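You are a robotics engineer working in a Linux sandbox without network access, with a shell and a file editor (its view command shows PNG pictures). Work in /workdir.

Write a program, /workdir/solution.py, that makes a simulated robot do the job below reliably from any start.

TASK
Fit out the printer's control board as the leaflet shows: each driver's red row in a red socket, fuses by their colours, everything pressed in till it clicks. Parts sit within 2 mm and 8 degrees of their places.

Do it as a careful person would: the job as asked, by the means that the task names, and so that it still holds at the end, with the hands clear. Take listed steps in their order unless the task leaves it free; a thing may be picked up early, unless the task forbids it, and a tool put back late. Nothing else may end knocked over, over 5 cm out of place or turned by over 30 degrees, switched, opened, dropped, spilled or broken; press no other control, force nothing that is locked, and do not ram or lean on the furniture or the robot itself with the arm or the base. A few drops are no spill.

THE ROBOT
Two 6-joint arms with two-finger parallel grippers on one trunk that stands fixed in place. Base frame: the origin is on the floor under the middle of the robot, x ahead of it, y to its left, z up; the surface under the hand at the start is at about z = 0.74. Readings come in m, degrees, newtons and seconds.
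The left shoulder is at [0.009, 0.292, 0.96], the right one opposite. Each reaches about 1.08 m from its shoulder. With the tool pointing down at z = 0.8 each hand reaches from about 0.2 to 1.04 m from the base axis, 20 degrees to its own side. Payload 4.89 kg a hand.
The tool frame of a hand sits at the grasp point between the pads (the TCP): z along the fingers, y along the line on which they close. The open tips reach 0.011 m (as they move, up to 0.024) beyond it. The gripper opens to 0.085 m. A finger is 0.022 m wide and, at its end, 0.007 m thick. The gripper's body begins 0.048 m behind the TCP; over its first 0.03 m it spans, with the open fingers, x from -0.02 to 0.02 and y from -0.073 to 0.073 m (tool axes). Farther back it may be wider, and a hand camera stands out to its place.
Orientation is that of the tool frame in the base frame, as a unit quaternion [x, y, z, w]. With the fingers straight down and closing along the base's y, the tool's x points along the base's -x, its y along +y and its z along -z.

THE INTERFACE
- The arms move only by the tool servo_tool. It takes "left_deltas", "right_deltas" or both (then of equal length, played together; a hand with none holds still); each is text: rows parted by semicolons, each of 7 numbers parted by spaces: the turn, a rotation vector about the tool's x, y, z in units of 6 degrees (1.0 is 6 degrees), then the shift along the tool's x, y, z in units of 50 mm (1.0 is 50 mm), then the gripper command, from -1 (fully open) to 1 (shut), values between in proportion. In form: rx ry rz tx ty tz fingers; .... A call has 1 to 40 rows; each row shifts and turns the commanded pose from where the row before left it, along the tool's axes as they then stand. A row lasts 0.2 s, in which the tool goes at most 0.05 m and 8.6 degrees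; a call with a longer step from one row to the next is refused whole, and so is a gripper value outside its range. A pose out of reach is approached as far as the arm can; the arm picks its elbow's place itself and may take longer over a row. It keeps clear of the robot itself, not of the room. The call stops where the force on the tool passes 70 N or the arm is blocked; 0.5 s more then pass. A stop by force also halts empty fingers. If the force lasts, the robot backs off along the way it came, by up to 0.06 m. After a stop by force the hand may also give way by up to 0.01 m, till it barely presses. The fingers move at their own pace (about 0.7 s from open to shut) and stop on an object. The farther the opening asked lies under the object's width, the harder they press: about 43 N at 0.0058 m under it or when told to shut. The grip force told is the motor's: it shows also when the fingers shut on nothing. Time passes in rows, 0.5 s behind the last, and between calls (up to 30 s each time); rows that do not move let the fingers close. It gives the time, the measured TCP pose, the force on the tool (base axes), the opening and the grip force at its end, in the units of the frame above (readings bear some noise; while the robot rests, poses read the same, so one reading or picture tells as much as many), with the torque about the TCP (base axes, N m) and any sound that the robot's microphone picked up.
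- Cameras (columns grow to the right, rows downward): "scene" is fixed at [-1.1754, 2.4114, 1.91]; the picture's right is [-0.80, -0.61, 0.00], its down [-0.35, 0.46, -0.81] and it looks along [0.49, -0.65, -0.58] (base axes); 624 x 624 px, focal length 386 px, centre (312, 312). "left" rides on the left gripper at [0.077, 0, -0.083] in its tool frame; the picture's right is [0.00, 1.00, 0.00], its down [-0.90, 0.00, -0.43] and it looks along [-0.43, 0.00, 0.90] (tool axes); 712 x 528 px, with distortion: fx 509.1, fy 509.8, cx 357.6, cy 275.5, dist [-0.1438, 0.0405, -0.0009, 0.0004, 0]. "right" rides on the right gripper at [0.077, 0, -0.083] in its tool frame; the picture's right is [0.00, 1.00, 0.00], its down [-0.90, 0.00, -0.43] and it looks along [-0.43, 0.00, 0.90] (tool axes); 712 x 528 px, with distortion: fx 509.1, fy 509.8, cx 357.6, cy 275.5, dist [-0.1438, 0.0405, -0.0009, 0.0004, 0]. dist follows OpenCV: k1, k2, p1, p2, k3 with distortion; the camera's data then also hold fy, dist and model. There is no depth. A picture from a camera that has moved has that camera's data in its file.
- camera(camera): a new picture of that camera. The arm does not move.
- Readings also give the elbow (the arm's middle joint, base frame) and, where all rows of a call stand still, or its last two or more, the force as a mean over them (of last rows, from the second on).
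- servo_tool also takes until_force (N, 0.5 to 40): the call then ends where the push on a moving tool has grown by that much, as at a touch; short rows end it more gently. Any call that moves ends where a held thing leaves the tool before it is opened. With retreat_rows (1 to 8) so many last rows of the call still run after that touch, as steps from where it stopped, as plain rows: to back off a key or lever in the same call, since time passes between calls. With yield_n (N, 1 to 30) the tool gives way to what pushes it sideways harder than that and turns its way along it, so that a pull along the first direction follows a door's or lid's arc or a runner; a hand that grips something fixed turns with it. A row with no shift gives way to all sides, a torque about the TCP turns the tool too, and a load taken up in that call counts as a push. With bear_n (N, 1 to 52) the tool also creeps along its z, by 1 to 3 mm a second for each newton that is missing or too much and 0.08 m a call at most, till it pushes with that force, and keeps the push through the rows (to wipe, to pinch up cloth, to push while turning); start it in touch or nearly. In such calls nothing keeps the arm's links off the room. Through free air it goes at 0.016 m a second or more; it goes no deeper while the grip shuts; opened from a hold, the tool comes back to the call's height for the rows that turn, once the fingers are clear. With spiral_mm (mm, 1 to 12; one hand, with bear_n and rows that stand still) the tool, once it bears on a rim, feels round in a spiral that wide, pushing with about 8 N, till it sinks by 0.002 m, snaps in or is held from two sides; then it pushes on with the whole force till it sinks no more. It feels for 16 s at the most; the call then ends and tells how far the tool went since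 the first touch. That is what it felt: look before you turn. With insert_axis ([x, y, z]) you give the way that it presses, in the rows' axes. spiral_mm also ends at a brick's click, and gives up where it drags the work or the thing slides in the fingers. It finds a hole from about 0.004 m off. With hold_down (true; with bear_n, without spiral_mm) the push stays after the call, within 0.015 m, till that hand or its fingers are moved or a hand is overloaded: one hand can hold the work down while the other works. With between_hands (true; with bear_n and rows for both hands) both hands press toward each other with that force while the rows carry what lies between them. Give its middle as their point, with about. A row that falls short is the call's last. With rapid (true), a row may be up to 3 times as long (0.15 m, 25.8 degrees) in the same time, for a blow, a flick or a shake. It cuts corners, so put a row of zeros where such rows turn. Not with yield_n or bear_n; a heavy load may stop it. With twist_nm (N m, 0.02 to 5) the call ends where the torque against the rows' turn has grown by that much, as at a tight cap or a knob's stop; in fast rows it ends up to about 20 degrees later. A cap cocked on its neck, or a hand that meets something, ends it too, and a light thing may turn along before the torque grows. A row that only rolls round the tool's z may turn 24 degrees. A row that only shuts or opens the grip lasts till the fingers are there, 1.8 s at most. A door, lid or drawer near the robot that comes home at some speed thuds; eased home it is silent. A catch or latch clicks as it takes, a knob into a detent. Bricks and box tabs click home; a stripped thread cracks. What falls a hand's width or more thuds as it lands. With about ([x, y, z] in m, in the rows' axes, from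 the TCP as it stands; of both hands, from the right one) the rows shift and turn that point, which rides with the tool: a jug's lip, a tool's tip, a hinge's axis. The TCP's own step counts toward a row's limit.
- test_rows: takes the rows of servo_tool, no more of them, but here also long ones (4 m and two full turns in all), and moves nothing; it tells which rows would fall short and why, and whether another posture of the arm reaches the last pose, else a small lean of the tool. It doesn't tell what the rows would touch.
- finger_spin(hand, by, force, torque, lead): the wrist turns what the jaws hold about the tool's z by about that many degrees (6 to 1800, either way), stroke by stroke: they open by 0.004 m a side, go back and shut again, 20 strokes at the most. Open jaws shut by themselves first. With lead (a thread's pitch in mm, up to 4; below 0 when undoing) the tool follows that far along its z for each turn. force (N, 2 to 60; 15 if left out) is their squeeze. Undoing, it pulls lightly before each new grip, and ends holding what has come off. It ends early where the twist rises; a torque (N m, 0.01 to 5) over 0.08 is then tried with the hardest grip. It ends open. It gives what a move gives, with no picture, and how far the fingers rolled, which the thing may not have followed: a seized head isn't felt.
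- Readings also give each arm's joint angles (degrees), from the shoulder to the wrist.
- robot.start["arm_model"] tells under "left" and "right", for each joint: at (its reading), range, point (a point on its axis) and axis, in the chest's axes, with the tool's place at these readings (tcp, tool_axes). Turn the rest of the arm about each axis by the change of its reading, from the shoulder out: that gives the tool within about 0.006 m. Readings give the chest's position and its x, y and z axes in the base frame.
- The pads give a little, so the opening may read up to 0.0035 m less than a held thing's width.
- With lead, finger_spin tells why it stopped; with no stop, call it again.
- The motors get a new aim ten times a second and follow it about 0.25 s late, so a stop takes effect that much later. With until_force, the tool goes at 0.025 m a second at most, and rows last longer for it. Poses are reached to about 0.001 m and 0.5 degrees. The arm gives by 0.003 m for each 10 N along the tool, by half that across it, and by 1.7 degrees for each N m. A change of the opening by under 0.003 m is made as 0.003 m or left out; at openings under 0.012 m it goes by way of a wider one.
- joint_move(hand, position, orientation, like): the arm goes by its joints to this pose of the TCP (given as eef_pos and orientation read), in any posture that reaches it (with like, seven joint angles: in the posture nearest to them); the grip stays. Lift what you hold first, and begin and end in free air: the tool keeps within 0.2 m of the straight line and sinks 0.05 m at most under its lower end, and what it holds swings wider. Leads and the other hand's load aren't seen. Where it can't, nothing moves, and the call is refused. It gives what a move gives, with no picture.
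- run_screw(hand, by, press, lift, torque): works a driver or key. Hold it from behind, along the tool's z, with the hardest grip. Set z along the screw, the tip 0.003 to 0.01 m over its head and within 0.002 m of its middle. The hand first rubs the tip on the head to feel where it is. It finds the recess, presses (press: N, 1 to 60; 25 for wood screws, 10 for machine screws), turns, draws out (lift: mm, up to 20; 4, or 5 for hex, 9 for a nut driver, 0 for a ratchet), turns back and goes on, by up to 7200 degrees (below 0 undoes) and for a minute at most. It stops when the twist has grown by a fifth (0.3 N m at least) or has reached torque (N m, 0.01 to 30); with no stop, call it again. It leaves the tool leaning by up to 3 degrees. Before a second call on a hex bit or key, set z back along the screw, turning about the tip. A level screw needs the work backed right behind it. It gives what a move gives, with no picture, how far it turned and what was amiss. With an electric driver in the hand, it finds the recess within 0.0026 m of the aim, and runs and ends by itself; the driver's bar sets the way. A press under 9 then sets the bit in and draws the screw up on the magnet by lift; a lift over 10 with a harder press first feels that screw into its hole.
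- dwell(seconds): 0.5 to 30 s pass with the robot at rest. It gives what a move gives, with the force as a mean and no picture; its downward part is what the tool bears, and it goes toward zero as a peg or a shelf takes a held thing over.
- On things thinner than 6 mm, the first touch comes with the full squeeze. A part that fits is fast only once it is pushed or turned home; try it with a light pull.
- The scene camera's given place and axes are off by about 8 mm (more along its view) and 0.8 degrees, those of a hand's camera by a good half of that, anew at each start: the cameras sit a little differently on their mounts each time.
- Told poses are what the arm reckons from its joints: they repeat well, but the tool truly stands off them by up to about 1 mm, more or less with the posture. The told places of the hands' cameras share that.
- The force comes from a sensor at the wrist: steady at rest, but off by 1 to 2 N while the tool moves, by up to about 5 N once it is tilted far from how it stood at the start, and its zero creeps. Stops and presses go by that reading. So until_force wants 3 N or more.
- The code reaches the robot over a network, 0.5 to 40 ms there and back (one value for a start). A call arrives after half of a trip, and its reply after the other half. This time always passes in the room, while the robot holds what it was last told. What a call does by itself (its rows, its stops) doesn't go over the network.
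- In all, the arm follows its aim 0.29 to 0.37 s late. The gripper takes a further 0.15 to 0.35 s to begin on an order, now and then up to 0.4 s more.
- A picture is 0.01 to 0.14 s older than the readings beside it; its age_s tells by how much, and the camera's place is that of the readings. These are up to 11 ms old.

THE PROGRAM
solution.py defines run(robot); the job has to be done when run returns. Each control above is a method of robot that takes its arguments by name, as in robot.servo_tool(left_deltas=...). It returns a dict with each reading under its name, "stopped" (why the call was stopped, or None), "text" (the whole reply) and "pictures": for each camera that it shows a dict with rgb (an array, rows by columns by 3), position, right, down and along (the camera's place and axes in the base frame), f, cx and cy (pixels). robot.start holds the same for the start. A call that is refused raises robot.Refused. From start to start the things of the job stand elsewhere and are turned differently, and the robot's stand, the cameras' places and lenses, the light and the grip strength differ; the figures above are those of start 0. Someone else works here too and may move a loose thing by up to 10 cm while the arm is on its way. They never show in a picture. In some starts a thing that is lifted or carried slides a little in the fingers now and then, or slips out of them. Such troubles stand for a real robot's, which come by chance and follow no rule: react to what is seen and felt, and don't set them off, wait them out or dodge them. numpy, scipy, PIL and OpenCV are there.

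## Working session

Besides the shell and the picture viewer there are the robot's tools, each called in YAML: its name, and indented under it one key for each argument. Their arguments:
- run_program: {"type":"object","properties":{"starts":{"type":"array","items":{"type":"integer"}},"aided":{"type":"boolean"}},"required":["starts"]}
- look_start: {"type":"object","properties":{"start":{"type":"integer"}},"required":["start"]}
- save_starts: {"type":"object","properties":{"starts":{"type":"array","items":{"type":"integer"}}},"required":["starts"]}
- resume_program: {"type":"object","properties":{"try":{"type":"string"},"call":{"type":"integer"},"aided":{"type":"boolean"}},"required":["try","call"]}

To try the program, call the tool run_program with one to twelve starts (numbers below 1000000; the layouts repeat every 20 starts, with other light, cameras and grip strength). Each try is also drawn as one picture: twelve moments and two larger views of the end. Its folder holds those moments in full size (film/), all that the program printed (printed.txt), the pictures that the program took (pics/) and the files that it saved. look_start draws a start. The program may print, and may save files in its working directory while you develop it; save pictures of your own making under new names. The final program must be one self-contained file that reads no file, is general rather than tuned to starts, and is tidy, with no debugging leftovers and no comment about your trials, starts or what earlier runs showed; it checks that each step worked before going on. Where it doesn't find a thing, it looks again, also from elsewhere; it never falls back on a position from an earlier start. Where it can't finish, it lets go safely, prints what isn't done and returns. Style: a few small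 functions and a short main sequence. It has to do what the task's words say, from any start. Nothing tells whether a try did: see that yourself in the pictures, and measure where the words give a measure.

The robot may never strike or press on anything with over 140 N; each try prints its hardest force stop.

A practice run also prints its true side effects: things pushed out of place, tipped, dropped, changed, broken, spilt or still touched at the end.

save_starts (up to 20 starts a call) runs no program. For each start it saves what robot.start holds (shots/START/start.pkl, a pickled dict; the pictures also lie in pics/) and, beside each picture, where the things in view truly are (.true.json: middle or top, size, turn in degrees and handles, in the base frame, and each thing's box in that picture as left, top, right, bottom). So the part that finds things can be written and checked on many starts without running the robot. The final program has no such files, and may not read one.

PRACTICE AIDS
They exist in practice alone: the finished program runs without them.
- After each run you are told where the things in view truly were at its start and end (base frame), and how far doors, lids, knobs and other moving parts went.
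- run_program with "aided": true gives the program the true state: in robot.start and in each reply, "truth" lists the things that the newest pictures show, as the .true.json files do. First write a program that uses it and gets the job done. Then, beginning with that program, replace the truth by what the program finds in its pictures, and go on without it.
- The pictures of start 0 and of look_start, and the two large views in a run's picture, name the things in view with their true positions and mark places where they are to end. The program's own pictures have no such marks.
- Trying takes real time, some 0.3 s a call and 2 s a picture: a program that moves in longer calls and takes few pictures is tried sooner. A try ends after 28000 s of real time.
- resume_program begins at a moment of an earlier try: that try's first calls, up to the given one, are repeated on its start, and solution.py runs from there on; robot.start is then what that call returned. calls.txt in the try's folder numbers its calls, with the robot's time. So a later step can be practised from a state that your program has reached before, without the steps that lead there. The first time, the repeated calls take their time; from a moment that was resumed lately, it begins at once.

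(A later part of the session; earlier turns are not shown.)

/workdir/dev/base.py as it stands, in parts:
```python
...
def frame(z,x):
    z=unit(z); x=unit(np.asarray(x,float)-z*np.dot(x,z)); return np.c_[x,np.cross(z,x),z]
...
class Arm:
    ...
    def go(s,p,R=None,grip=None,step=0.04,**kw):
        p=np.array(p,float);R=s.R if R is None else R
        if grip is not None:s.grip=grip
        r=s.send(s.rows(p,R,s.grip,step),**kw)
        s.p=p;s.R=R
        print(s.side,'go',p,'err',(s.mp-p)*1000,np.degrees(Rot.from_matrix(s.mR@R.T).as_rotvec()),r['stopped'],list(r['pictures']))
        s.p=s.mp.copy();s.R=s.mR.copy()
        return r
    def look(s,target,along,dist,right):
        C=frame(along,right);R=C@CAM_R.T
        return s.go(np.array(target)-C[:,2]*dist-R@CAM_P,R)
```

run_program:
  starts: [0]

```text
start 0: the program ran to its end; ended at 167 s after 107 calls; force stops 0; side effects: none; picture: runs/003_start0/film.png
truly, at the start (base frame, m): control unit middle [0.875, -0.177, 0.786], turned -94.0 degrees; stepper driver middle [0.713, -0.037, 0.747], turned 156.0 degrees; stepper driver middle [0.707, 0.043, 0.747], turned 89.0 degrees; stepper driver middle [0.778, -0.039, 0.747], turned -31.0 degrees; stepper driver middle [0.929, 0.033, 0.747], turned -46.0 degrees; stepper driver middle [0.751, 0.007, 0.747], turned -98.0 degrees; red fuse middle [0.939, -0.335, 0.742], turned -55.0 degrees; blue fuse middle [0.699, -0.391, 0.742], turned 91.0 degrees; yellow fuse middle [0.877, -0.451, 0.742], turned -150.0 degrees; relay middle [0.76, -0.448, 0.748], turned 125.0 degrees; terminal plug middle [0.704, -0.264, 0.746], turned 123.0 degrees; terminal plug middle [0.643, -0.378, 0.746], turned -7.0 degrees; fan mount middle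 [0.681, -0.164, 0.747], turned 35.0 degrees; fuse rack middle [0.802, -0.32, 0.745], turned -90.0 degrees; red tape gun middle [0.816, 0.209, 0.769], turned 10.0 degrees
truly, at the end (base frame, m): control unit middle [0.875, -0.177, 0.786], turned -94.0 degrees; stepper driver middle [0.713, -0.037, 0.747], turned 156.0 degrees; stepper driver middle [0.707, 0.043, 0.747], turned 89.0 degrees; stepper driver middle [0.778, -0.039, 0.747], turned -31.0 degrees; stepper driver middle [0.929, 0.033, 0.747], turned -46.0 degrees; stepper driver middle [0.751, 0.007, 0.747], turned -98.0 degrees; red fuse middle [0.939, -0.335, 0.742], turned -55.0 degrees; terminal plug middle [0.704, -0.264, 0.746], turned 123.0 degrees; fan mount middle [0.681, -0.164, 0.747], turned 35.0 degrees; red tape gun middle [0.816, 0.209, 0.769], turned 10.0 degrees; shipping carton right bottom flap middle [0.7, 0.415, 0.744], turned to -0.0 degrees (shut 90.0, open 0.0); shipping carton back bottom flap middle [0.696, 0.445, 0.751], turned to 0.0 degrees (shut 90.0, open 0.0); shipping carton right wall middle [0.782, 0.415, 0.744], turned to 2.0 degrees (shut 90.0, open 0.0); shipping carton back wall middle [0.782, 0.445, 0.751], turned to 178.0 degrees (shut 90.0, open 0.0)
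truly, parts that move: shipping carton right bottom flap turns from 90 (shut) to 0 (open) degrees: -0 at the start, -0 to -0 on the way, -0 at the end; shipping carton back bottom flap turns from 90 (shut) to 0 (open) degrees: 0 at the start, 0 to 0 on the way, 0 at the end; shipping carton right wall turns from 90 (shut) to 0 (open) degrees: 2 at the start, 2 to 2 on the way, 2 at the end; shipping carton back wall turns from 90 (shut) to 0 (open) degrees: 178 at the start, 178 to 178 on the way, 178 at the end; shipping carton front bottom flap turns from 90 (shut) to 0 (open) degrees: 0 at the start, 0 to 0 on the way, 0 at the end
  0.786 ] err [0.     0.2923 0.    ] [ 0.1411  0.2138 -0.155 ] None []
right go [ 0.637  -0.3881  0.9   ] err [-0.3  0.2  0.3] [0. 0. 0.] None []
right go [ 0.6367 -0.3879  0.9003] err [-0.1  0.   0. ] [-0.2292  0.1146  0.1146] None []
right go [ 0.711 -0.391  0.9  ] err [0.6 0.5 0. ] [ 0.1146 -0.2292  0.    ] None []
right go [ 0.711 -0.391  0.782] err [-0.2 -0.1 -0.4] [0.2292 0.1146 0.    ] None []
right go [ 0.7108 -0.3911  0.9   ] err [-0.7  0.7  0.6] [ 0.     -0.2292 -0.0005] None []
right go [ 0.693  -0.3806  0.9   ] err [ 0.7    -0.2923  0.6   ] [-0.1411  0.2137 -0.1006] None []
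right go [ 0.693  -0.3806  0.782 ] err [-0.4    -0.0923  0.    ] [-0.0838  0.3129 -0.1006] None []
right go [ 0.6926 -0.3807  0.9   ] err [-0.6 -0.3  0.3] [ 0.0262 -0.4121  0.0002] None []
right go [ 0.692  -0.381   0.9003] err [-0.2  0.1 -0.1] [-0.1146  0.1146  0.1146] None []
right go [ 0.693  -0.4014  0.9   ] err [ 0.1    -0.1077  0.3   ] [0.2559 0.0154 0.1581] None []
right go [ 0.693  -0.4014  0.782 ] err [ 0.6    -0.0077 -0.6   ] [-0.0993 -0.0573 -0.2544] None []
right go [ 0.6936 -0.4014  0.9   ] err [-0.6 -0.3  0.3] [0. 0. 0.] None []
right go [ 0.693  -0.4017  0.9003] err [0.3 0.5 0.1] [0.2292 0.     0.2292] None []
right go [ 0.772 -0.448  0.9  ] err [-0.4 -0.4 -0.1] [-0.2292  0.      0.1146] None []
right go [ 0.772 -0.448  0.788] err [ 0.1  0.1 -0.2] [-0.2292  0.1146 -0.3438] None []
right go [ 0.7721 -0.4479  0.9   ] err [-0.3  0.   0.3] [-0.0003 -0.1146  0.0002] None []
right go [ 0.754  -0.4376  0.9   ] err [ 0.6    -0.2923  0.2   ] [ 0.1412 -0.2139  0.2544] None []
right go [ 0.754  -0.4376  0.788 ] err [-0.7     0.3077 -0.5   ] [-0.1258  0.4695 -0.2572] None []
right go [ 0.7533 -0.4373  0.9   ] err [-0.8 -0.5  0.3] [-0.0575 -0.0991  0.0003] None []
right go [ 0.7525 -0.4378  0.9003] err [0.  0.3 0.1] [ 0.3438  0.     -0.1146] None []
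right go [ 0.754  -0.4584  0.9   ] err [0.4    0.0923 0.8   ] [-0.0419 -0.1565  0.2572] None []
right go [ 0.754  -0.4584  0.788 ] err [ 0.4    -0.6077 -0.6   ] [-0.0573  0.0993 -0.0978] None []
right go [ 0.7544 -0.459   0.95  ] err [-0.5  0.2  1. ] [-0.0421 -0.1566  0.0001] None []
right go [ 0.7539 -0.4588  0.951 ] err [ 0.   0.4 -0.4] [0.2292 0.     0.1146] None []
left go [0.55 0.12 0.9 ] err [ 0.2 -0.3 -1. ] [ 0.1146  0.1146 -0.1146] None []
right go [ 0.55 -0.3   1.  ] err [-0.4  0.  -0.7] [-0.3438 -0.1146  0.    ] None []
right go [ 0.53   -0.091   1.0667] err [ 1.     -0.0893  0.8015] [ 0.3068  0.0364 -0.2536] None []
```

```bash
ls /workdir/runs/*
```

```text
/workdir/runs/002_start0:
calls.txt
film
film.png
pics
printed.txt
solution.py

/workdir/runs/003_start0:
calls.txt
film
film.png
log.pkl
pics
printed.txt
solution.py
```

```bash
cd /workdir; cat > dev/view.py <<'E'
import numpy as np,cv2,pickle
def sheet(ims,cols,path,labels=None):
    h=max(i.shape[0] for i in ims);w=max(i.shape[1] for i in ims)
    rows=(len(ims)+cols-1)//cols
    S=np.zeros((rows*h,cols*w,3),np.uint8)
    for k,i in enumerate(ims):
        i=np.ascontiguousarray(i)
        if labels: cv2.putText(i,str(labels[k]),(3,14),0,0.5,(255,0,255),1,cv2.LINE_AA)
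        S[k//cols*h:k//cols*h+i.shape[0],k%cols*w:k%cols*w+i.shape[1]]=i
    cv2.imwrite(path,S[...,::-1])
def crop(im,c,r,z,gain=1.0):
    M=np.array([[z,0,-(c[0]-r)*z+(z-1)/2],[0,z,-(c[1]-r)*z+(z-1)/2]],float)
    o=cv2.warpAffine(im,M,(int(2*r*z),int(2*r*z)),flags=cv2.INTER_CUBIC)
    return np.clip(o*float(gain),0,255).astype(np.uint8)
E
python3 - <<'E'
import sys;sys.path.insert(0,'dev')
from view import *
log=pickle.load(open('runs/003_start0/log.pkl','rb'))
print([t for t,_ in log])
im={t:r['pictures']['right']['rgb'] for t,r in log}
sheet([cv2.resize(im[t][::-1,::-1],None,fx=1.3,fy=1.3,interpolation=cv2.INTER_CUBIC) for t in ['leaf5','leafabove','lefthand']],2,'v/a.png')
T=[t for t,_ in log[2:-1]]
sheet([crop(im[t],(356,275),75,2.6,1.4) for t in T],4,'v/b.png',T)
E
```

```text
['leaf5', 'leafabove', 'd1_0', 'd1_-120', 'd2_0', 'd2_120', 'd2_-120', 'plug_0', 'plug2_0', 'plug2_120', 'plug2_-120', 'blue_0', 'blue_120', 'blue_-120', 'relay_0', 'relay_120', 'relay_-120', 'lefthand']
```

View /workdir/v/a.png

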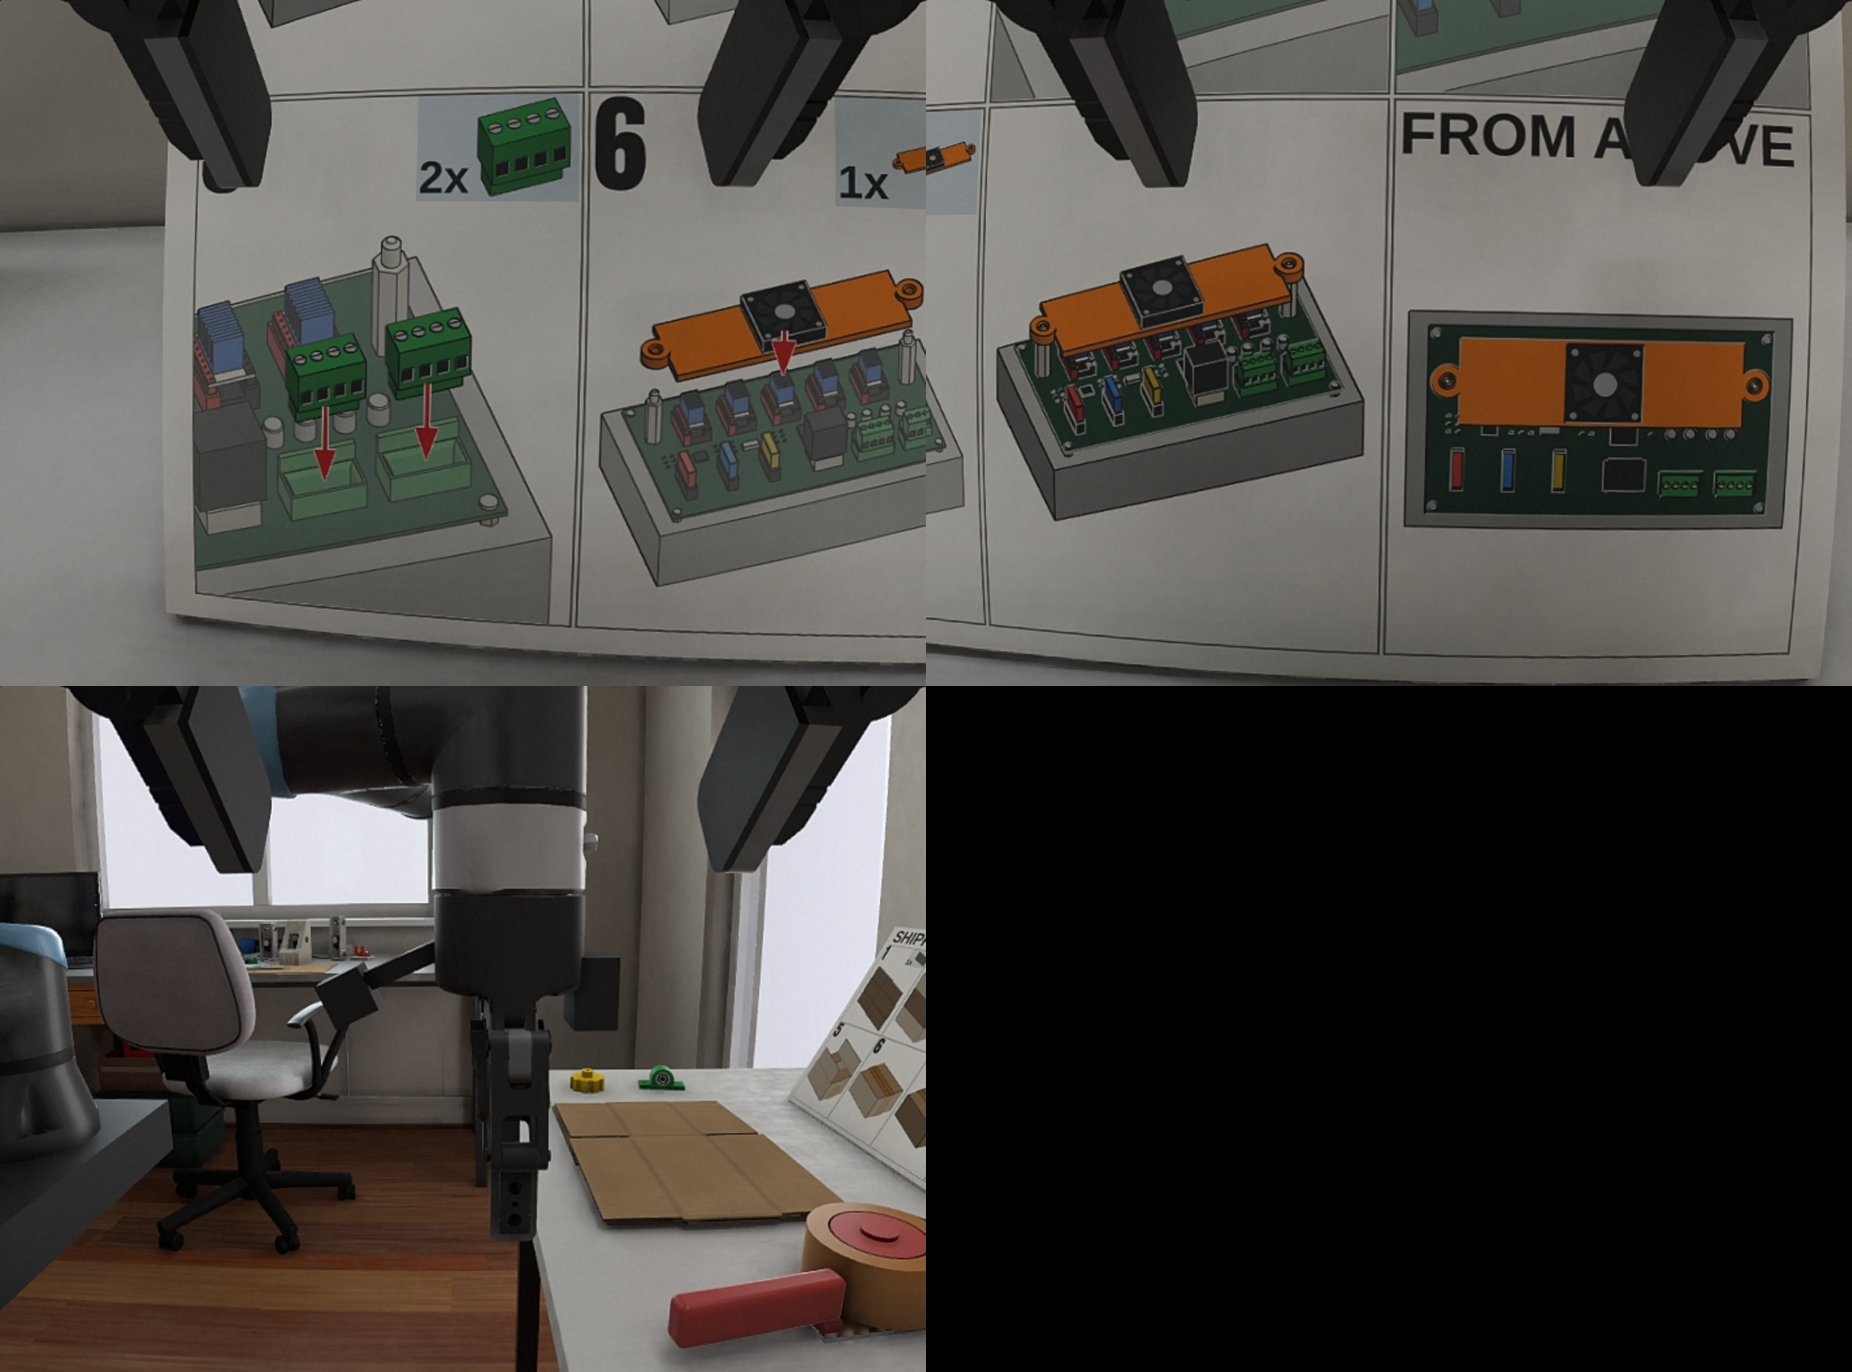

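View /workdir/v/b.png

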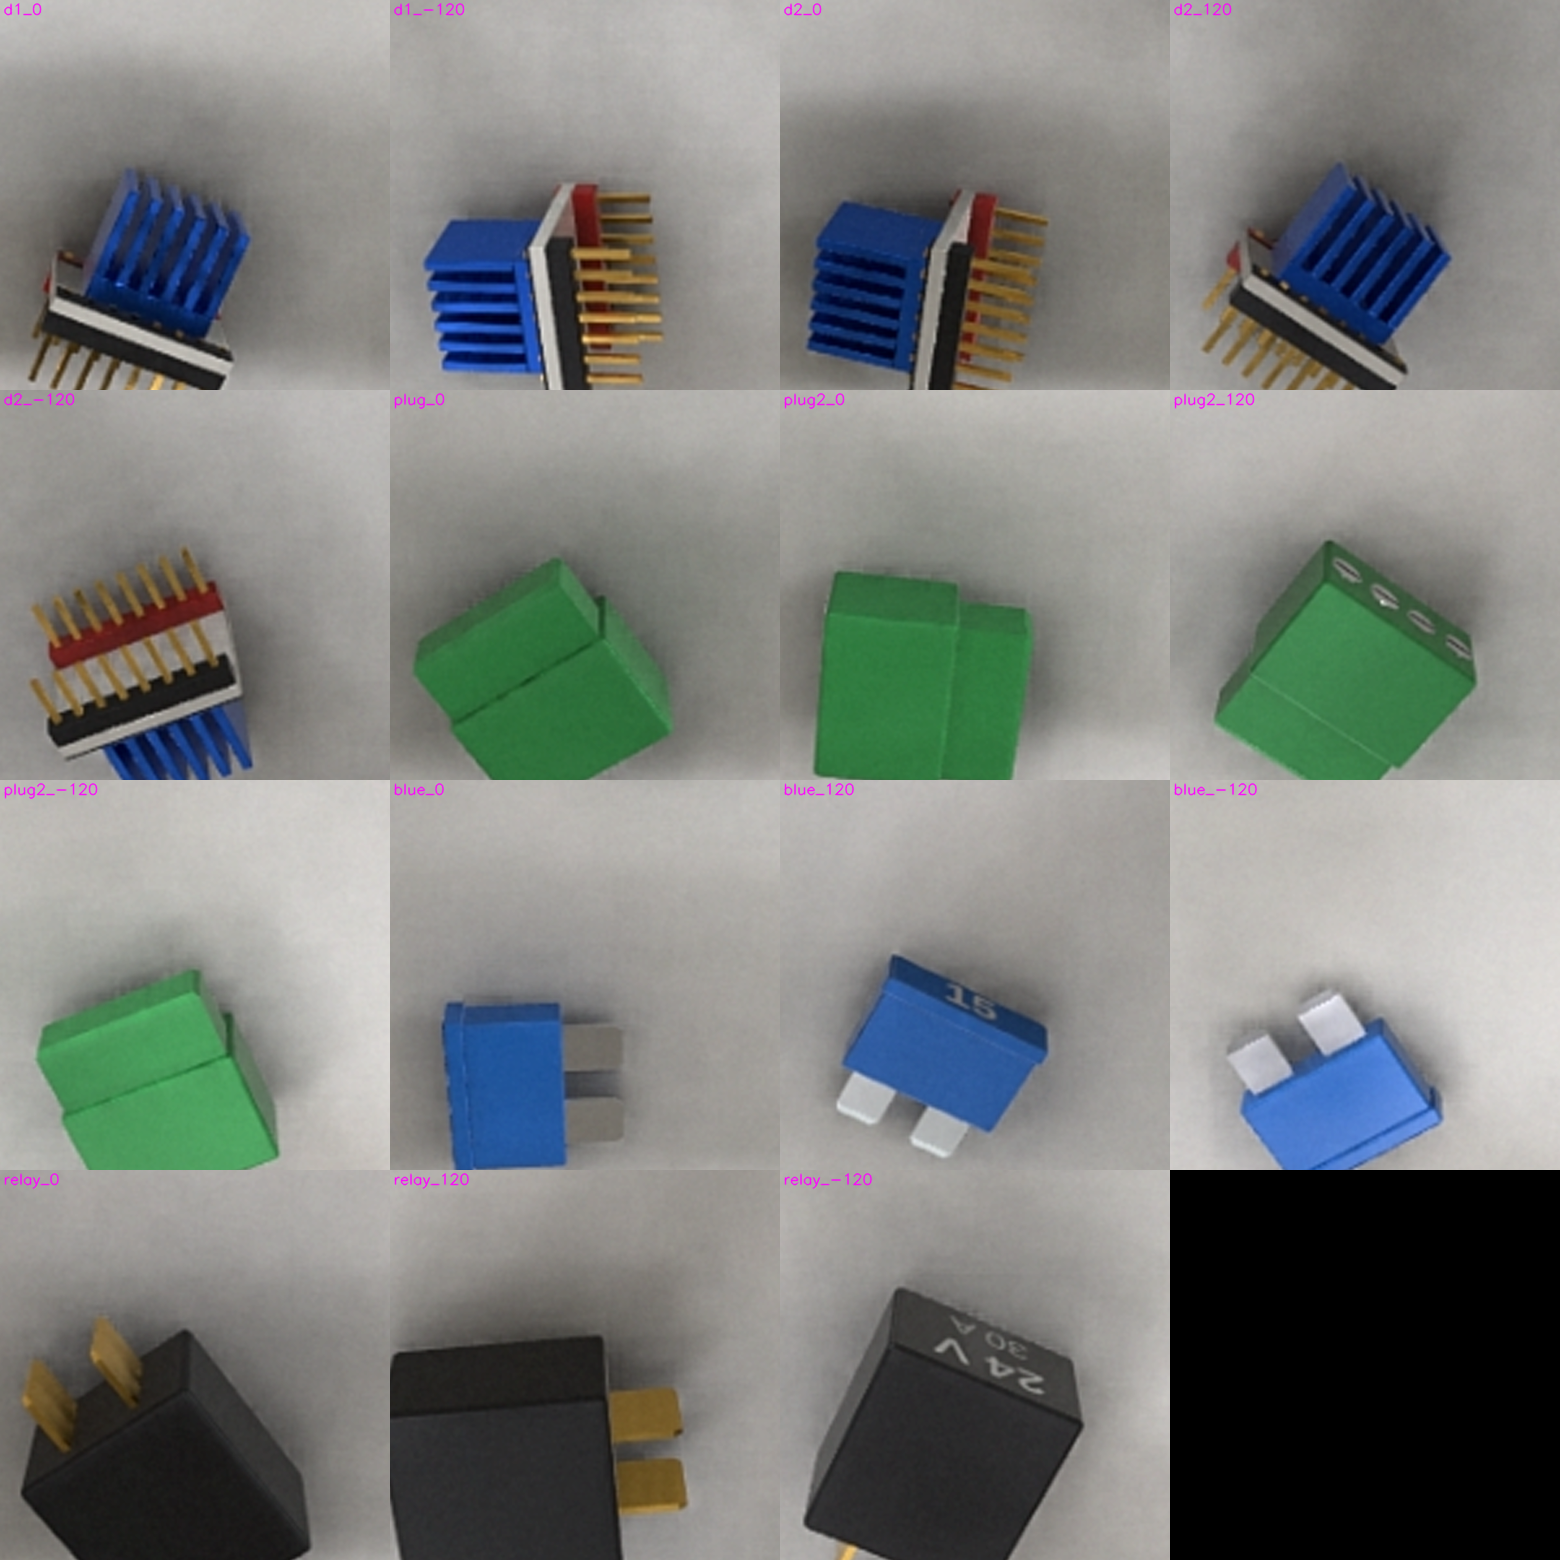

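```bash
cd /workdir; sed -i "s/^        print(s.side,'go'.*/        if r['stopped'] or np.linalg.norm(s.mp-p)>0.002: print(s.side,'go',p,'err',(s.mp-p)*1000,r['stopped'])/" dev/base.py; cat dev/base.py > solution.py; cat >> solution.py <<'E'
def run(robot):
    L=Arm(robot,'left');R=Arm(robot,'right')
    log=[]
    def shot(a,tag):
        r=robot.dwell(seconds=1.0)
        r=robot.camera(camera=a.side); log.append((tag,{k:v for k,v in r.items()}))
        pickle.dump(log,open('log.pkl','wb'))
    r=L.go(L.p+[0,0.25,0])
    D=frame([0,0,-1],[-1,0,0])
    c=np.array([0.79,-0.27,0.79])
    Z=lambda a:Rot.from_euler('z',a,degrees=True).as_matrix()
    for yaw in (0,60,120,60,0,-60,-120,-170,-90,0):
        Q=Z(yaw)@D
        R.go(c+[0,0,0.11]-Q@[0.012,0,0]*0+Q@[0.02,0,0],Q); shot(R,f'b{yaw}')
    for dy in (-0.05,0.0,0.05):
        for dx in (-0.025,0.025):
            R.look(c+[dx,dy,0],[0.15,0,-1],0.17,[0,1,0]); shot(R,f'c{dx}_{dy}')
    for yaw in (0,-90,90):
        Q=Z(yaw)@D
        R.go(c+[0,0,0.12],D)
        R.go(c+[0,0,0.12],Q)
        R.look(c,Z(yaw)@[1,0,-0.8],0.22,Z(yaw)@[0,1,0]); shot(R,f'o{yaw}')
    R.go(c+[0,0,0.14],D)
    for g in (0.,0.3,0.5,0.7,0.85,1.):
        r=R.go(R.p,grip=g); r=robot.dwell(seconds=1.0); print(g,r['right_finger_gap'],r['right_finger_force']); shot(R,f'g{g}')
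E
```

```text
(no output)
```

run_program:
  starts: [18]

```text
start 18: the program ran to its end; ended at 112 s after 89 calls; force stops 0; side effects: none; picture: runs/004_start18/film.png
truly, at the start (base frame, m): control unit middle [0.787, -0.265, 0.786], turned -85.0 degrees; stepper driver middle [0.661, -0.095, 0.747], turned 131.0 degrees; stepper driver middle [0.678, -0.016, 0.747], turned -154.0 degrees; stepper driver middle [0.805, -0.113, 0.751], turned -109.0 degrees; stepper driver middle [0.793, -0.026, 0.747], turned 81.0 degrees; stepper driver middle [0.728, -0.111, 0.747], turned 121.0 degrees; red fuse middle [0.929, -0.248, 0.742], turned 117.0 degrees; blue fuse middle [0.767, -0.451, 0.745], turned 58.0 degrees; yellow fuse middle [0.858, -0.475, 0.745], turned -106.0 degrees; relay middle [0.93, -0.377, 0.748], turned -154.0 degrees; terminal plug middle [0.689, -0.461, 0.746], turned -12.0 degrees; fan mount middle [0.657, -0.301, 0.747], turned -80.0 degrees; red tape gun middle [0.816, 0.109, 0.769], turned 10.0 degrees; shipping carton right bottom flap middle [0.7, 0.315, 0.744], turned to -0.0 degrees (shut 90.0, open 0.0); shipping carton back bottom flap middle [0.696, 0.345, 0.751], turned to 0.0 degrees (shut 90.0, open 0.0)
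truly, at the end (base frame, m): control unit middle [0.787, -0.265, 0.786], turned -85.0 degrees; stepper driver middle [0.661, -0.095, 0.747], turned 131.0 degrees; stepper driver middle [0.678, -0.016, 0.747], turned -154.0 degrees; stepper driver middle [0.805, -0.113, 0.751], turned -109.0 degrees; stepper driver middle [0.793, -0.026, 0.747], turned 81.0 degrees; stepper driver middle [0.728, -0.111, 0.747], turned 121.0 degrees; blue fuse middle [0.767, -0.451, 0.745], turned 58.0 degrees; yellow fuse middle [0.858, -0.475, 0.745], turned -106.0 degrees; relay middle [0.93, -0.377, 0.748], turned -154.0 degrees; terminal plug middle [0.921, -0.197, 0.746], turned 73.0 degrees; terminal plug middle [0.689, -0.461, 0.746], turned -12.0 degrees; fan mount middle [0.657, -0.301, 0.747], turned -80.0 degrees; fuse rack middle [0.848, -0.455, 0.745], turned -79.0 degrees; control board leaflet middle [1.09, -0.341, 0.873], turned -90.0 degrees; shipping carton back bottom flap middle [0.696, 0.345, 0.751], turned to 0.0 degrees (shut 90.0, open 0.0); shipping carton right bottom flap middle [0.7, 0.315, 0.744], turned to -0.0 degrees (shut 90.0, open 0.0)
truly, parts that move: shipping carton right bottom flap turns from 90 (shut) to 0 (open) degrees: -0 at the start, -0 to -0 on the way, -0 at the end; shipping carton back bottom flap turns from 90 (shut) to 0 (open) degrees: 0 at the start, 0 to 0 on the way, 0 at the end; shipping carton back wall turns from 90 (shut) to 0 (open) degrees: 178 at the start, 178 to 178 on the way, 178 at the end; shipping carton right wall turns from 90 (shut) to 0 (open) degrees: 2 at the start, 2 to 2 on the way, 2 at the end; shipping carton front bottom flap turns from 90 (shut) to 0 (open) degrees: 0 at the start, 0 to 0 on the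 way, 0 at the end
0.0 0.0424 0.1
0.3 0.0304 0.1
0.5 0.0211 0.1
0.7 0.0125 0.1
0.85 0.0064 0.1
1.0 0.0 34.6
```

```bash
cd /workdir; python3 - <<'E'
import sys;sys.path.insert(0,'dev')
from view import *
log=pickle.load(open('runs/004_start18/log.pkl','rb'))
print([t for t,_ in log])
ims=[r['pictures']['right']['rgb'] for t,r in log]
print({k:v for k,v in log[0][1]['pictures']['right'].items() if k!='rgb'})
I=[0,1,2,5,6,7,12,13,16,17,18,24]
sheet([cv2.resize(ims[i],None,fx=0.75,fy=0.75,interpolation=cv2.INTER_AREA) for i in I],3,'v/a.png',[f'{i} {log[i][0]}' for i in I])
E
```

```text
['b0', 'b60', 'b120', 'b60', 'b0', 'b-60', 'b-120', 'b-170', 'b-90', 'b0', 'c-0.025_-0.05', 'c0.025_-0.05', 'c-0.025_0.0', 'c0.025_0.0', 'c-0.025_0.05', 'c0.025_0.05', 'o0', 'o-90', 'o90', 'g0.0', 'g0.3', 'g0.5', 'g0.7', 'g0.85', 'g1.0']
{'position': array([ 0.693, -0.27 ,  0.983]), 'right': array([ 1.4e-03,  1.0e+00, -4.0e-04]), 'down': array([ 0.9027, -0.001 ,  0.4303]), 'along': array([ 0.4303, -0.001 , -0.9027]), 'f': 509.1, 'cx': 357.6, 'cy': 275.5, 'fy': 509.8, 'dist': array([-0.1438,  0.0405, -0.0009,  0.0004,  0.    ]), 'model': 'radial', 'age_s': 0.045}
```

View /workdir/v/a.png

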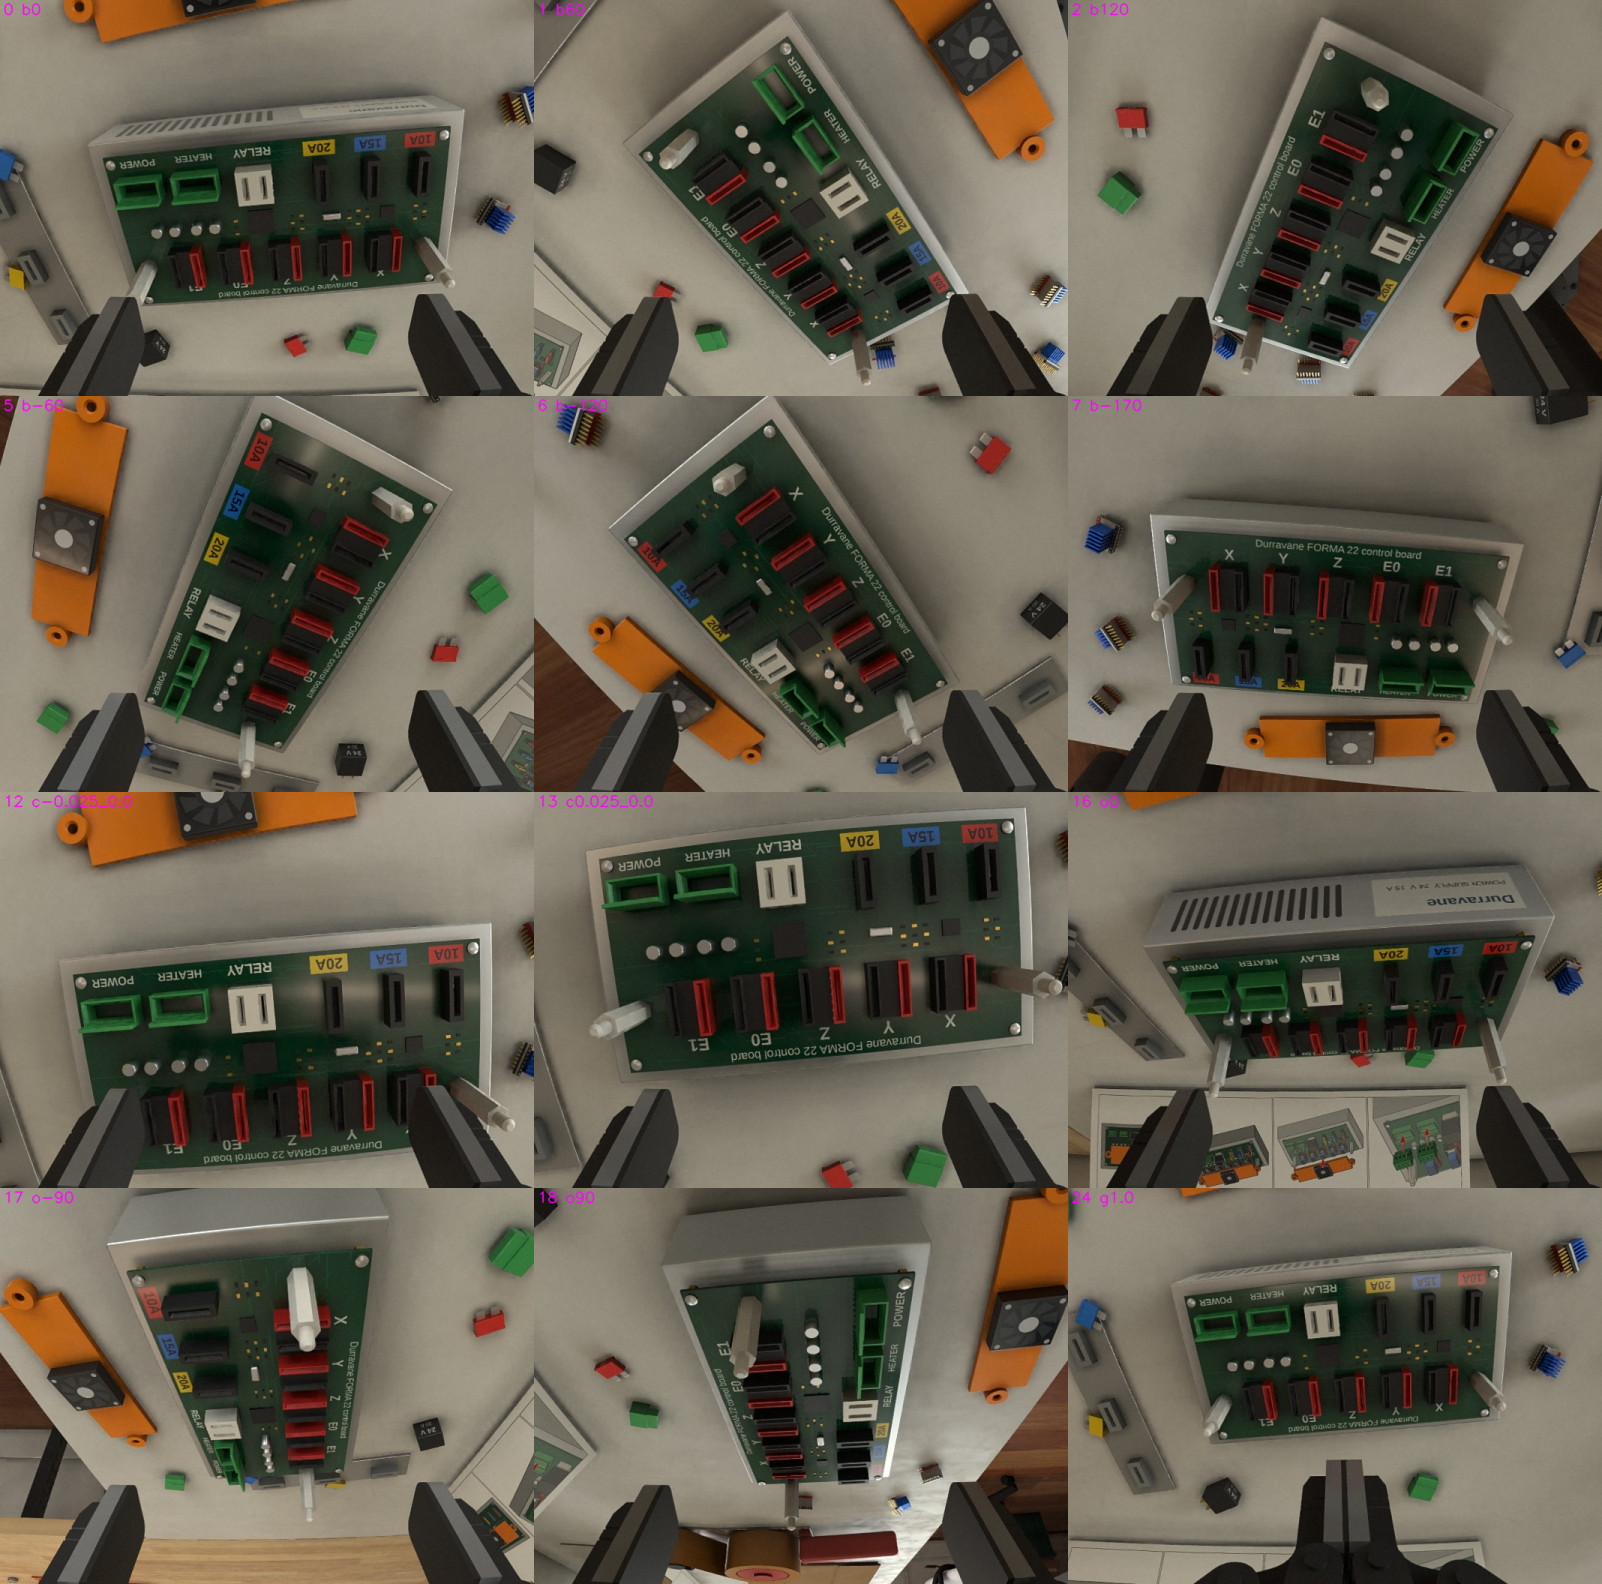

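```bash
cd /workdir; python3 - <<'E'
import pickle
for s in range(0,20,3):
    st=pickle.load(open(f'shots/{s}/start.pkl','rb'))
    print(s,[(p['f'],p['fy'],p['cx'],p['cy'],list(p['dist'][:2])) for c,p in st['pictures'].items() if c!='scene'], st['right_joint angles'], st['arm_model']['right']['point'][0])
E
cat > dev/ba.py <<'E'
import sys;sys.path.insert(0,'dev')
from view import *
from scipy.spatial.transform import Rotation as Rot
from scipy.optimize import least_squares
np.set_printoptions(precision=4,suppress=True,linewidth=150)
def camof(p,x=np.zeros(6)):
    C=np.c_[p['right'],p['down'],p['along']];u,_,vt=np.linalg.svd(C);C=u@vt
    return p['position']+C@x[3:6],C@Rot.from_rotvec(x[:3]).as_matrix()
def proj(p,x,P):
    o,C=camof(p,x);q=(P-o)@C;a=q[...,0]/q[...,2];b=q[...,1]/q[...,2]
    k1,k2,p1,p2,_=p['dist'];e=np.zeros(5) if len(x)<7 else x[6:11]
    k1=k1+e[3];k2=k2+e[4]
    r=a*a+b*b;g=1+k1*r+k2*r*r
    return np.stack([(a*g+2*p1*a*b+p2*(r+2*a*a))*p['f']*(1+e[0])+p['cx']+e[1],(b*g+p1*(r+2*b*b)+2*p2*a*b)*p['fy']*(1+e[0])+p['cy']+e[2]],-1)
def rect(p,x,origin,yaw,z,res,w,h):
    X,Y=np.meshgrid((np.arange(w)-(w-1)/2)*res,-(np.arange(h)-(h-1)/2)*res)
    c,s=np.cos(yaw),np.sin(yaw)
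    P=np.stack([origin[0]+c*X-s*Y,origin[1]+s*X+c*Y,z+0*X],-1)
    uv=proj(p,x,P).astype(np.float32)
    return cv2.remap(p['rgb'],uv[...,0],uv[...,1],cv2.INTER_CUBIC),uv
if __name__=='__main__':
    log=pickle.load(open('runs/004_start18/log.pkl','rb'))
    pics=[r['pictures']['right'] for t,r in log][:20]
    x=np.zeros(11);z=0.787;org=(0.787,-0.265);yaw=np.radians(-85);res=0.00025
    for it in range(4):
        R=[rect(p,x,org,yaw,z,res,800,440) for p in pics]
        G=[cv2.cvtColor(r[0],cv2.COLOR_RGB2GRAY) for r in R]
        # flat printed features: texts and labels
        ref=G[13]
        if it==0: cv2.imwrite('v/a.png',cv2.resize(R[13][0][...,::-1],None,fx=2,fy=2,interpolation=cv2.INTER_CUBIC)); break
E
python3 dev/ba.py
```

```text
0 [(509.1, 509.8, 357.6, 275.5, [np.float64(-0.1438), np.float64(0.0405)]), (509.1, 509.8, 357.6, 275.5, [np.float64(-0.1438), np.float64(0.0405)])] [-16.2, 13.0, 0.0, 95.5, 108.5, 90.0, -16.1] [0.06, -0.42, 0.0]
3 [(509.1, 509.8, 357.6, 275.5, [np.float64(-0.1438), np.float64(0.0405)]), (509.1, 509.8, 357.6, 275.5, [np.float64(-0.1438), np.float64(0.0405)])] [-23.8, 6.7, 0.0, 96.2, 103.0, 90.0, -23.8] [0.06, -0.42, 0.0]
6 [(509.1, 509.8, 357.6, 275.5, [np.float64(-0.1438), np.float64(0.0405)]), (509.1, 509.8, 357.6, 275.5, [np.float64(-0.1438), np.float64(0.0405)])] [-21.9, -2.7, 0.0, 104.8, 102.2, 90.0, -21.8] [0.06, -0.42, 0.0]
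9 [(509.1, 509.8, 357.6, 275.5, [np.float64(-0.1438), np.float64(0.0405)]), (509.1, 509.8, 357.6, 275.5, [np.float64(-0.1438), np.float64(0.0405)])] [-12.0, 2.1, 0.0, 102.3, 104.4, 90.1, -12.0] [0.06, -0.42, 0.0]
12 [(509.1, 509.8, 357.6, 275.5, [np.float64(-0.1438), np.float64(0.0405)]), (509.1, 509.8, 357.6, 275.5, [np.float64(-0.1438), np.float64(0.0405)])] [-21.5, 7.9, 0.0, 95.3, 103.1, 90.0, -21.4] [0.06, -0.42, 0.0]
15 [(509.1, 509.8, 357.6, 275.5, [np.float64(-0.1438), np.float64(0.0405)]), (509.1, 509.8, 357.6, 275.5, [np.float64(-0.1438), np.float64(0.0405)])] [-24.0, -13.2, 0.0, 116.2, 103.0, 90.0, -24.0] [0.06, -0.42, 0.0]
18 [(509.1, 509.8, 357.6, 275.5, [np.float64(-0.1438), np.float64(0.0405)]), (509.1, 509.8, 357.6, 275.5, [np.float64(-0.1438), np.float64(0.0405)])] [-28.5, -9.3, 0.0, 106.5, 97.3, 90.0, -28.5] [0.06, -0.42, 0.0]
```

View /workdir/v/a.png

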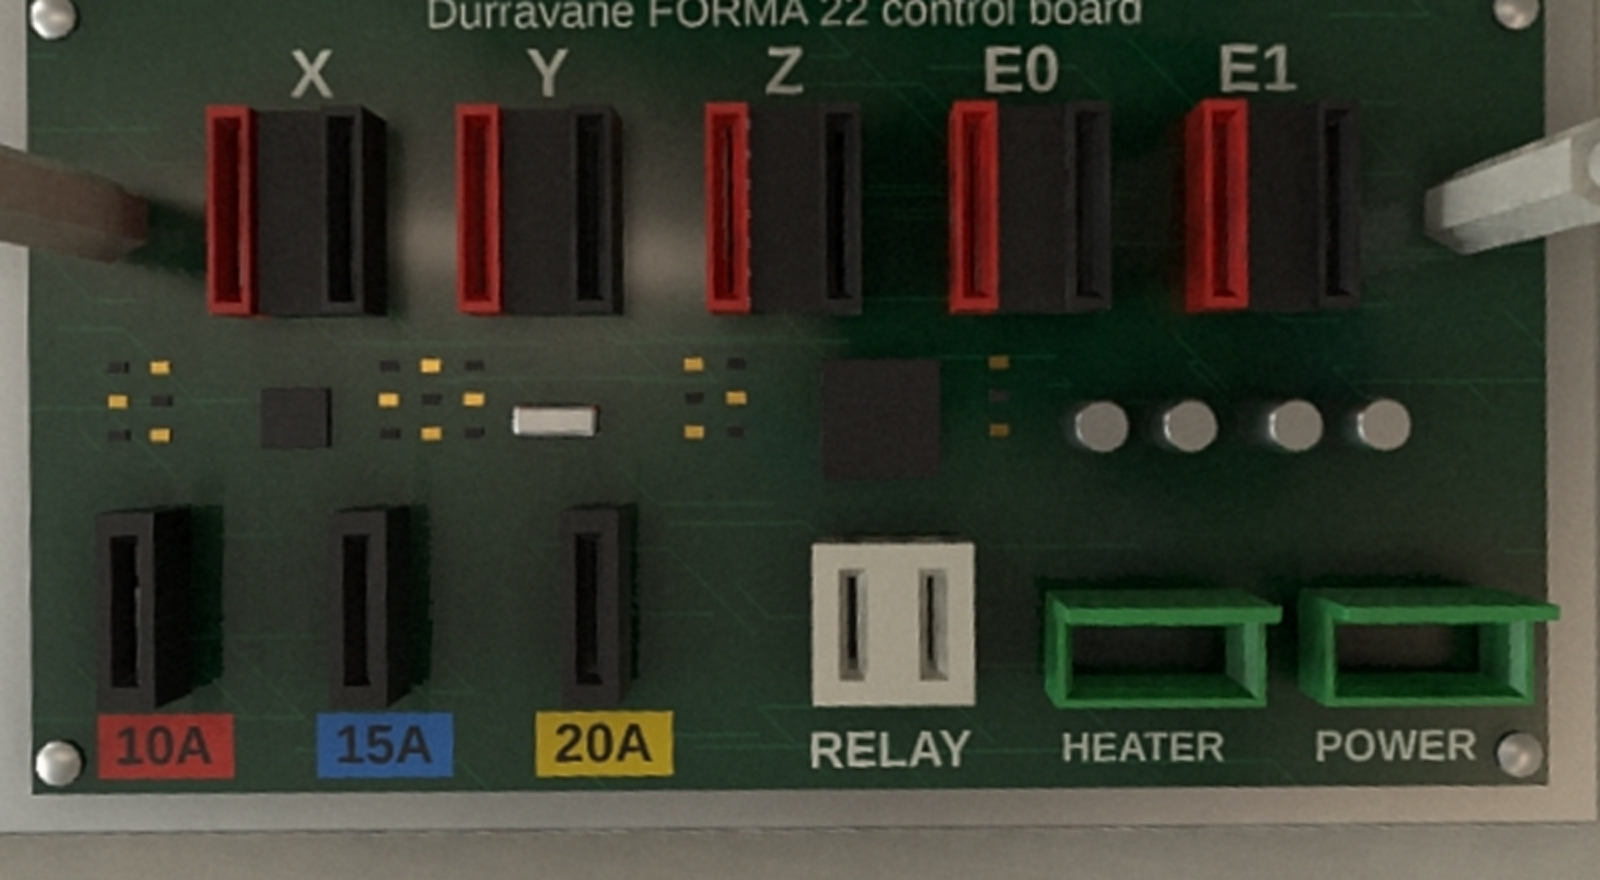

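```bash
cd /workdir; cat > dev/ba2.py <<'E'
import sys;sys.path.insert(0,'dev')
from ba import *
log=pickle.load(open('runs/004_start18/log.pkl','rb'))
pics=[r['pictures']['right'] for t,r in log][:20]
x=np.zeros(11);z=0.787;org=np.array((0.787,-0.265));yaw=np.radians(-85);res=0.00025
W,H=880,520
pts=np.array([(310,74),(547,74),(784,72),(1020,70),(1256,68),(520,14),(700,12),(900,10),(1080,10),(166,746),(385,745),(604,743),(890,750),(1143,747),(1395,746),(140,400),(431,400),(715,400)])/2+[40,40]
def toworld(uv,z):
    X=(uv[...,0]-(W-1)/2)*res;Y=-(uv[...,1]-(H-1)/2)*res;c,s=np.cos(yaw),np.sin(yaw)
    return np.stack([org[0]+c*X-s*Y,org[1]+s*X+c*Y,z+0*X],-1)
def topix(P):
    d=P[...,:2]-org;c,s=np.cos(yaw),np.sin(yaw)
    return np.stack([(c*d[...,0]+s*d[...,1])/res+(W-1)/2,-(-s*d[...,0]+c*d[...,1])/res+(H-1)/2],-1)
P=toworld(pts,z)
for it in range(5):
    G=[cv2.cvtColor(rect(p,x,org,yaw,z,res,W,H)[0],cv2.COLOR_RGB2GRAY).astype(np.float32) for p in pics]
    obs=[]
    pts=np.round(topix(P)).astype(int)
    for j,(u,v) in enumerate(pts):
        a,b=(26,12) if j>4 else (14,13)
        if j in(5,6,7,8):b=9
        if j>14: a,b=18,22
        T=G[13][v-b:v+b+1,u-a:u+a+1];m=36 if it==0 else 8
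        for i,g in enumerate(G):
            g=cv2.copyMakeBorder(g,50,50,50,50,cv2.BORDER_CONSTANT)
            S=cv2.matchTemplate(g[v+50-b-m:v+50+b+m+1,u+50-a-m:u+50+a+m+1],T,cv2.TM_CCOEFF_NORMED)
            _,mx,_,(mu,mv)=cv2.minMaxLoc(S)
            if mx<0.88 or min(mu,mv)==0 or max(mu,mv)==2*m: continue
            du=0.5*(S[mv,mu-1]-S[mv,mu+1])/(S[mv,mu-1]-2*mx+S[mv,mu+1]);dv=0.5*(S[mv-1,mu]-S[mv+1,mu])/(S[mv-1,mu]-2*mx+S[mv+1,mu])
            obs.append((i,j,*proj(pics[i],x,toworld(np.array([u+mu-m+du,v+mv-m+dv]),z))))
    obs=np.array(obs);I=obs[:,0].astype(int);J=obs[:,1].astype(int)
    def f(q,free):
        xx=np.r_[q[:6],q[6:11]*free];PP=np.c_[q[12:].reshape(-1,2),q[11]+np.where(np.arange(len(P))>14,0.0007,0)]
        return np.concatenate([(proj(pics[i],xx,PP[J[I==i]])-obs[I==i,2:]).ravel() for i in range(len(pics))])
    for free in ([1,0] if it==4 else [0]):
        s=least_squares(f,np.r_[x,z,P[:,:2].ravel()],loss='soft_l1',f_scale=0.5,args=(free,),x_scale='jac')
        print(free,len(obs),'rms',np.sqrt(np.mean(s.fun**2)),'med',np.median(abs(s.fun)),np.degrees(s.x[:3]),s.x[3:6]*1e3,s.x[6:11]*free,s.x[11])
    x=np.r_[s.x[:6],np.zeros(5)];z=s.x[11];P=np.c_[s.x[12:].reshape(-1,2),np.full(len(P),z)]
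k=0
for i in range(len(pics)):
    n=(I==i).sum();r=s.fun[k:k+2*n].reshape(-1,2);k+=2*n
    if n:print(i,n,r.mean(0),r.std(0))
pickle.dump((x,z),open('dev/cal18.pkl','wb'))
E
python3 dev/ba2.py
```

```text
0 164 rms 0.2177954894461689 med 0.10107188499506492 [ 0.0756 -0.1019  0.501 ] [-1.8449 -5.3488  1.7393] [-0.  0.  0. -0.  0.] 0.7937586561780643
0 258 rms 0.2910432189406963 med 0.1753436832726294 [ 0.1316 -0.0268  0.4935] [-2.2102 -5.2751  1.7775] [ 0. -0.  0.  0.  0.] 0.793725408015279
0 248 rms 0.2948135955482805 med 0.1781690128791098 [ 0.1275 -0.0288  0.4916] [-2.2016 -5.2765  1.7542] [ 0.  0.  0. -0. -0.] 0.7937510512808923
0 247 rms 0.2954626687325248 med 0.16964702354361805 [ 0.1271 -0.0288  0.4917] [-2.2007 -5.2777  1.7551] [-0.  0. -0. -0.  0.] 0.7937501667659866
1 247 rms 0.28604849949305805 med 0.17254126853217144 [ 0.0111 -0.1884  0.4984] [-2.3822 -5.2781  0.9951] [ 0.0046 -1.9233  1.0401 -0.0014 -0.0001] 0.7937424951423918
0 247 rms 0.29505160660027097 med 0.1713862302399889 [ 0.1273 -0.0291  0.4916] [-2.2    -5.2765  1.7524] [-0.  0.  0.  0.  0.] 0.7937527776721934
0 9 [-0.2965  0.074 ] [0.1254 0.0594]
1 15 [ 0.1865 -0.0199] [0.0677 0.0388]
2 14 [0.2691 0.4054] [0.1138 0.0574]
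3 14 [ 0.1827 -0.0828] [0.1223 0.1169]
4 10 [-0.1154 -0.47  ] [0.0569 0.0441]
5 17 [ 0.2446 -0.9745] [0.1151 0.0393]
6 12 [-0.1066 -0.2907] [0.0339 0.0589]
7 12 [ 0.0917 -0.1677] [0.0808 0.0567]
8 13 [0.1437 0.1102] [0.1118 0.0784]
9 9 [-0.1446  0.2102] [0.1196 0.0613]
10 10 [ 0.5836 -0.0372] [0.0803 0.1026]
11 16 [-0.1947  0.2642] [0.0602 0.04  ]
12 16 [-0.0658 -0.1619] [0.0582 0.099 ]
13 18 [-0.0734  0.1575] [0.0956 0.1157]
14 14 [-0.1042  0.231 ] [0.2453 0.1367]
15 17 [-0.0282 -0.2225] [0.0497 0.0307]
16 5 [-0.192   0.0299] [0.025  0.0316]
17 10 [-0.1437  0.1933] [0.0698 0.0531]
18 4 [-0.357   0.0828] [0.0305 0.0744]
19 12 [-0.1476  0.4236] [0.0535 0.0686]
```

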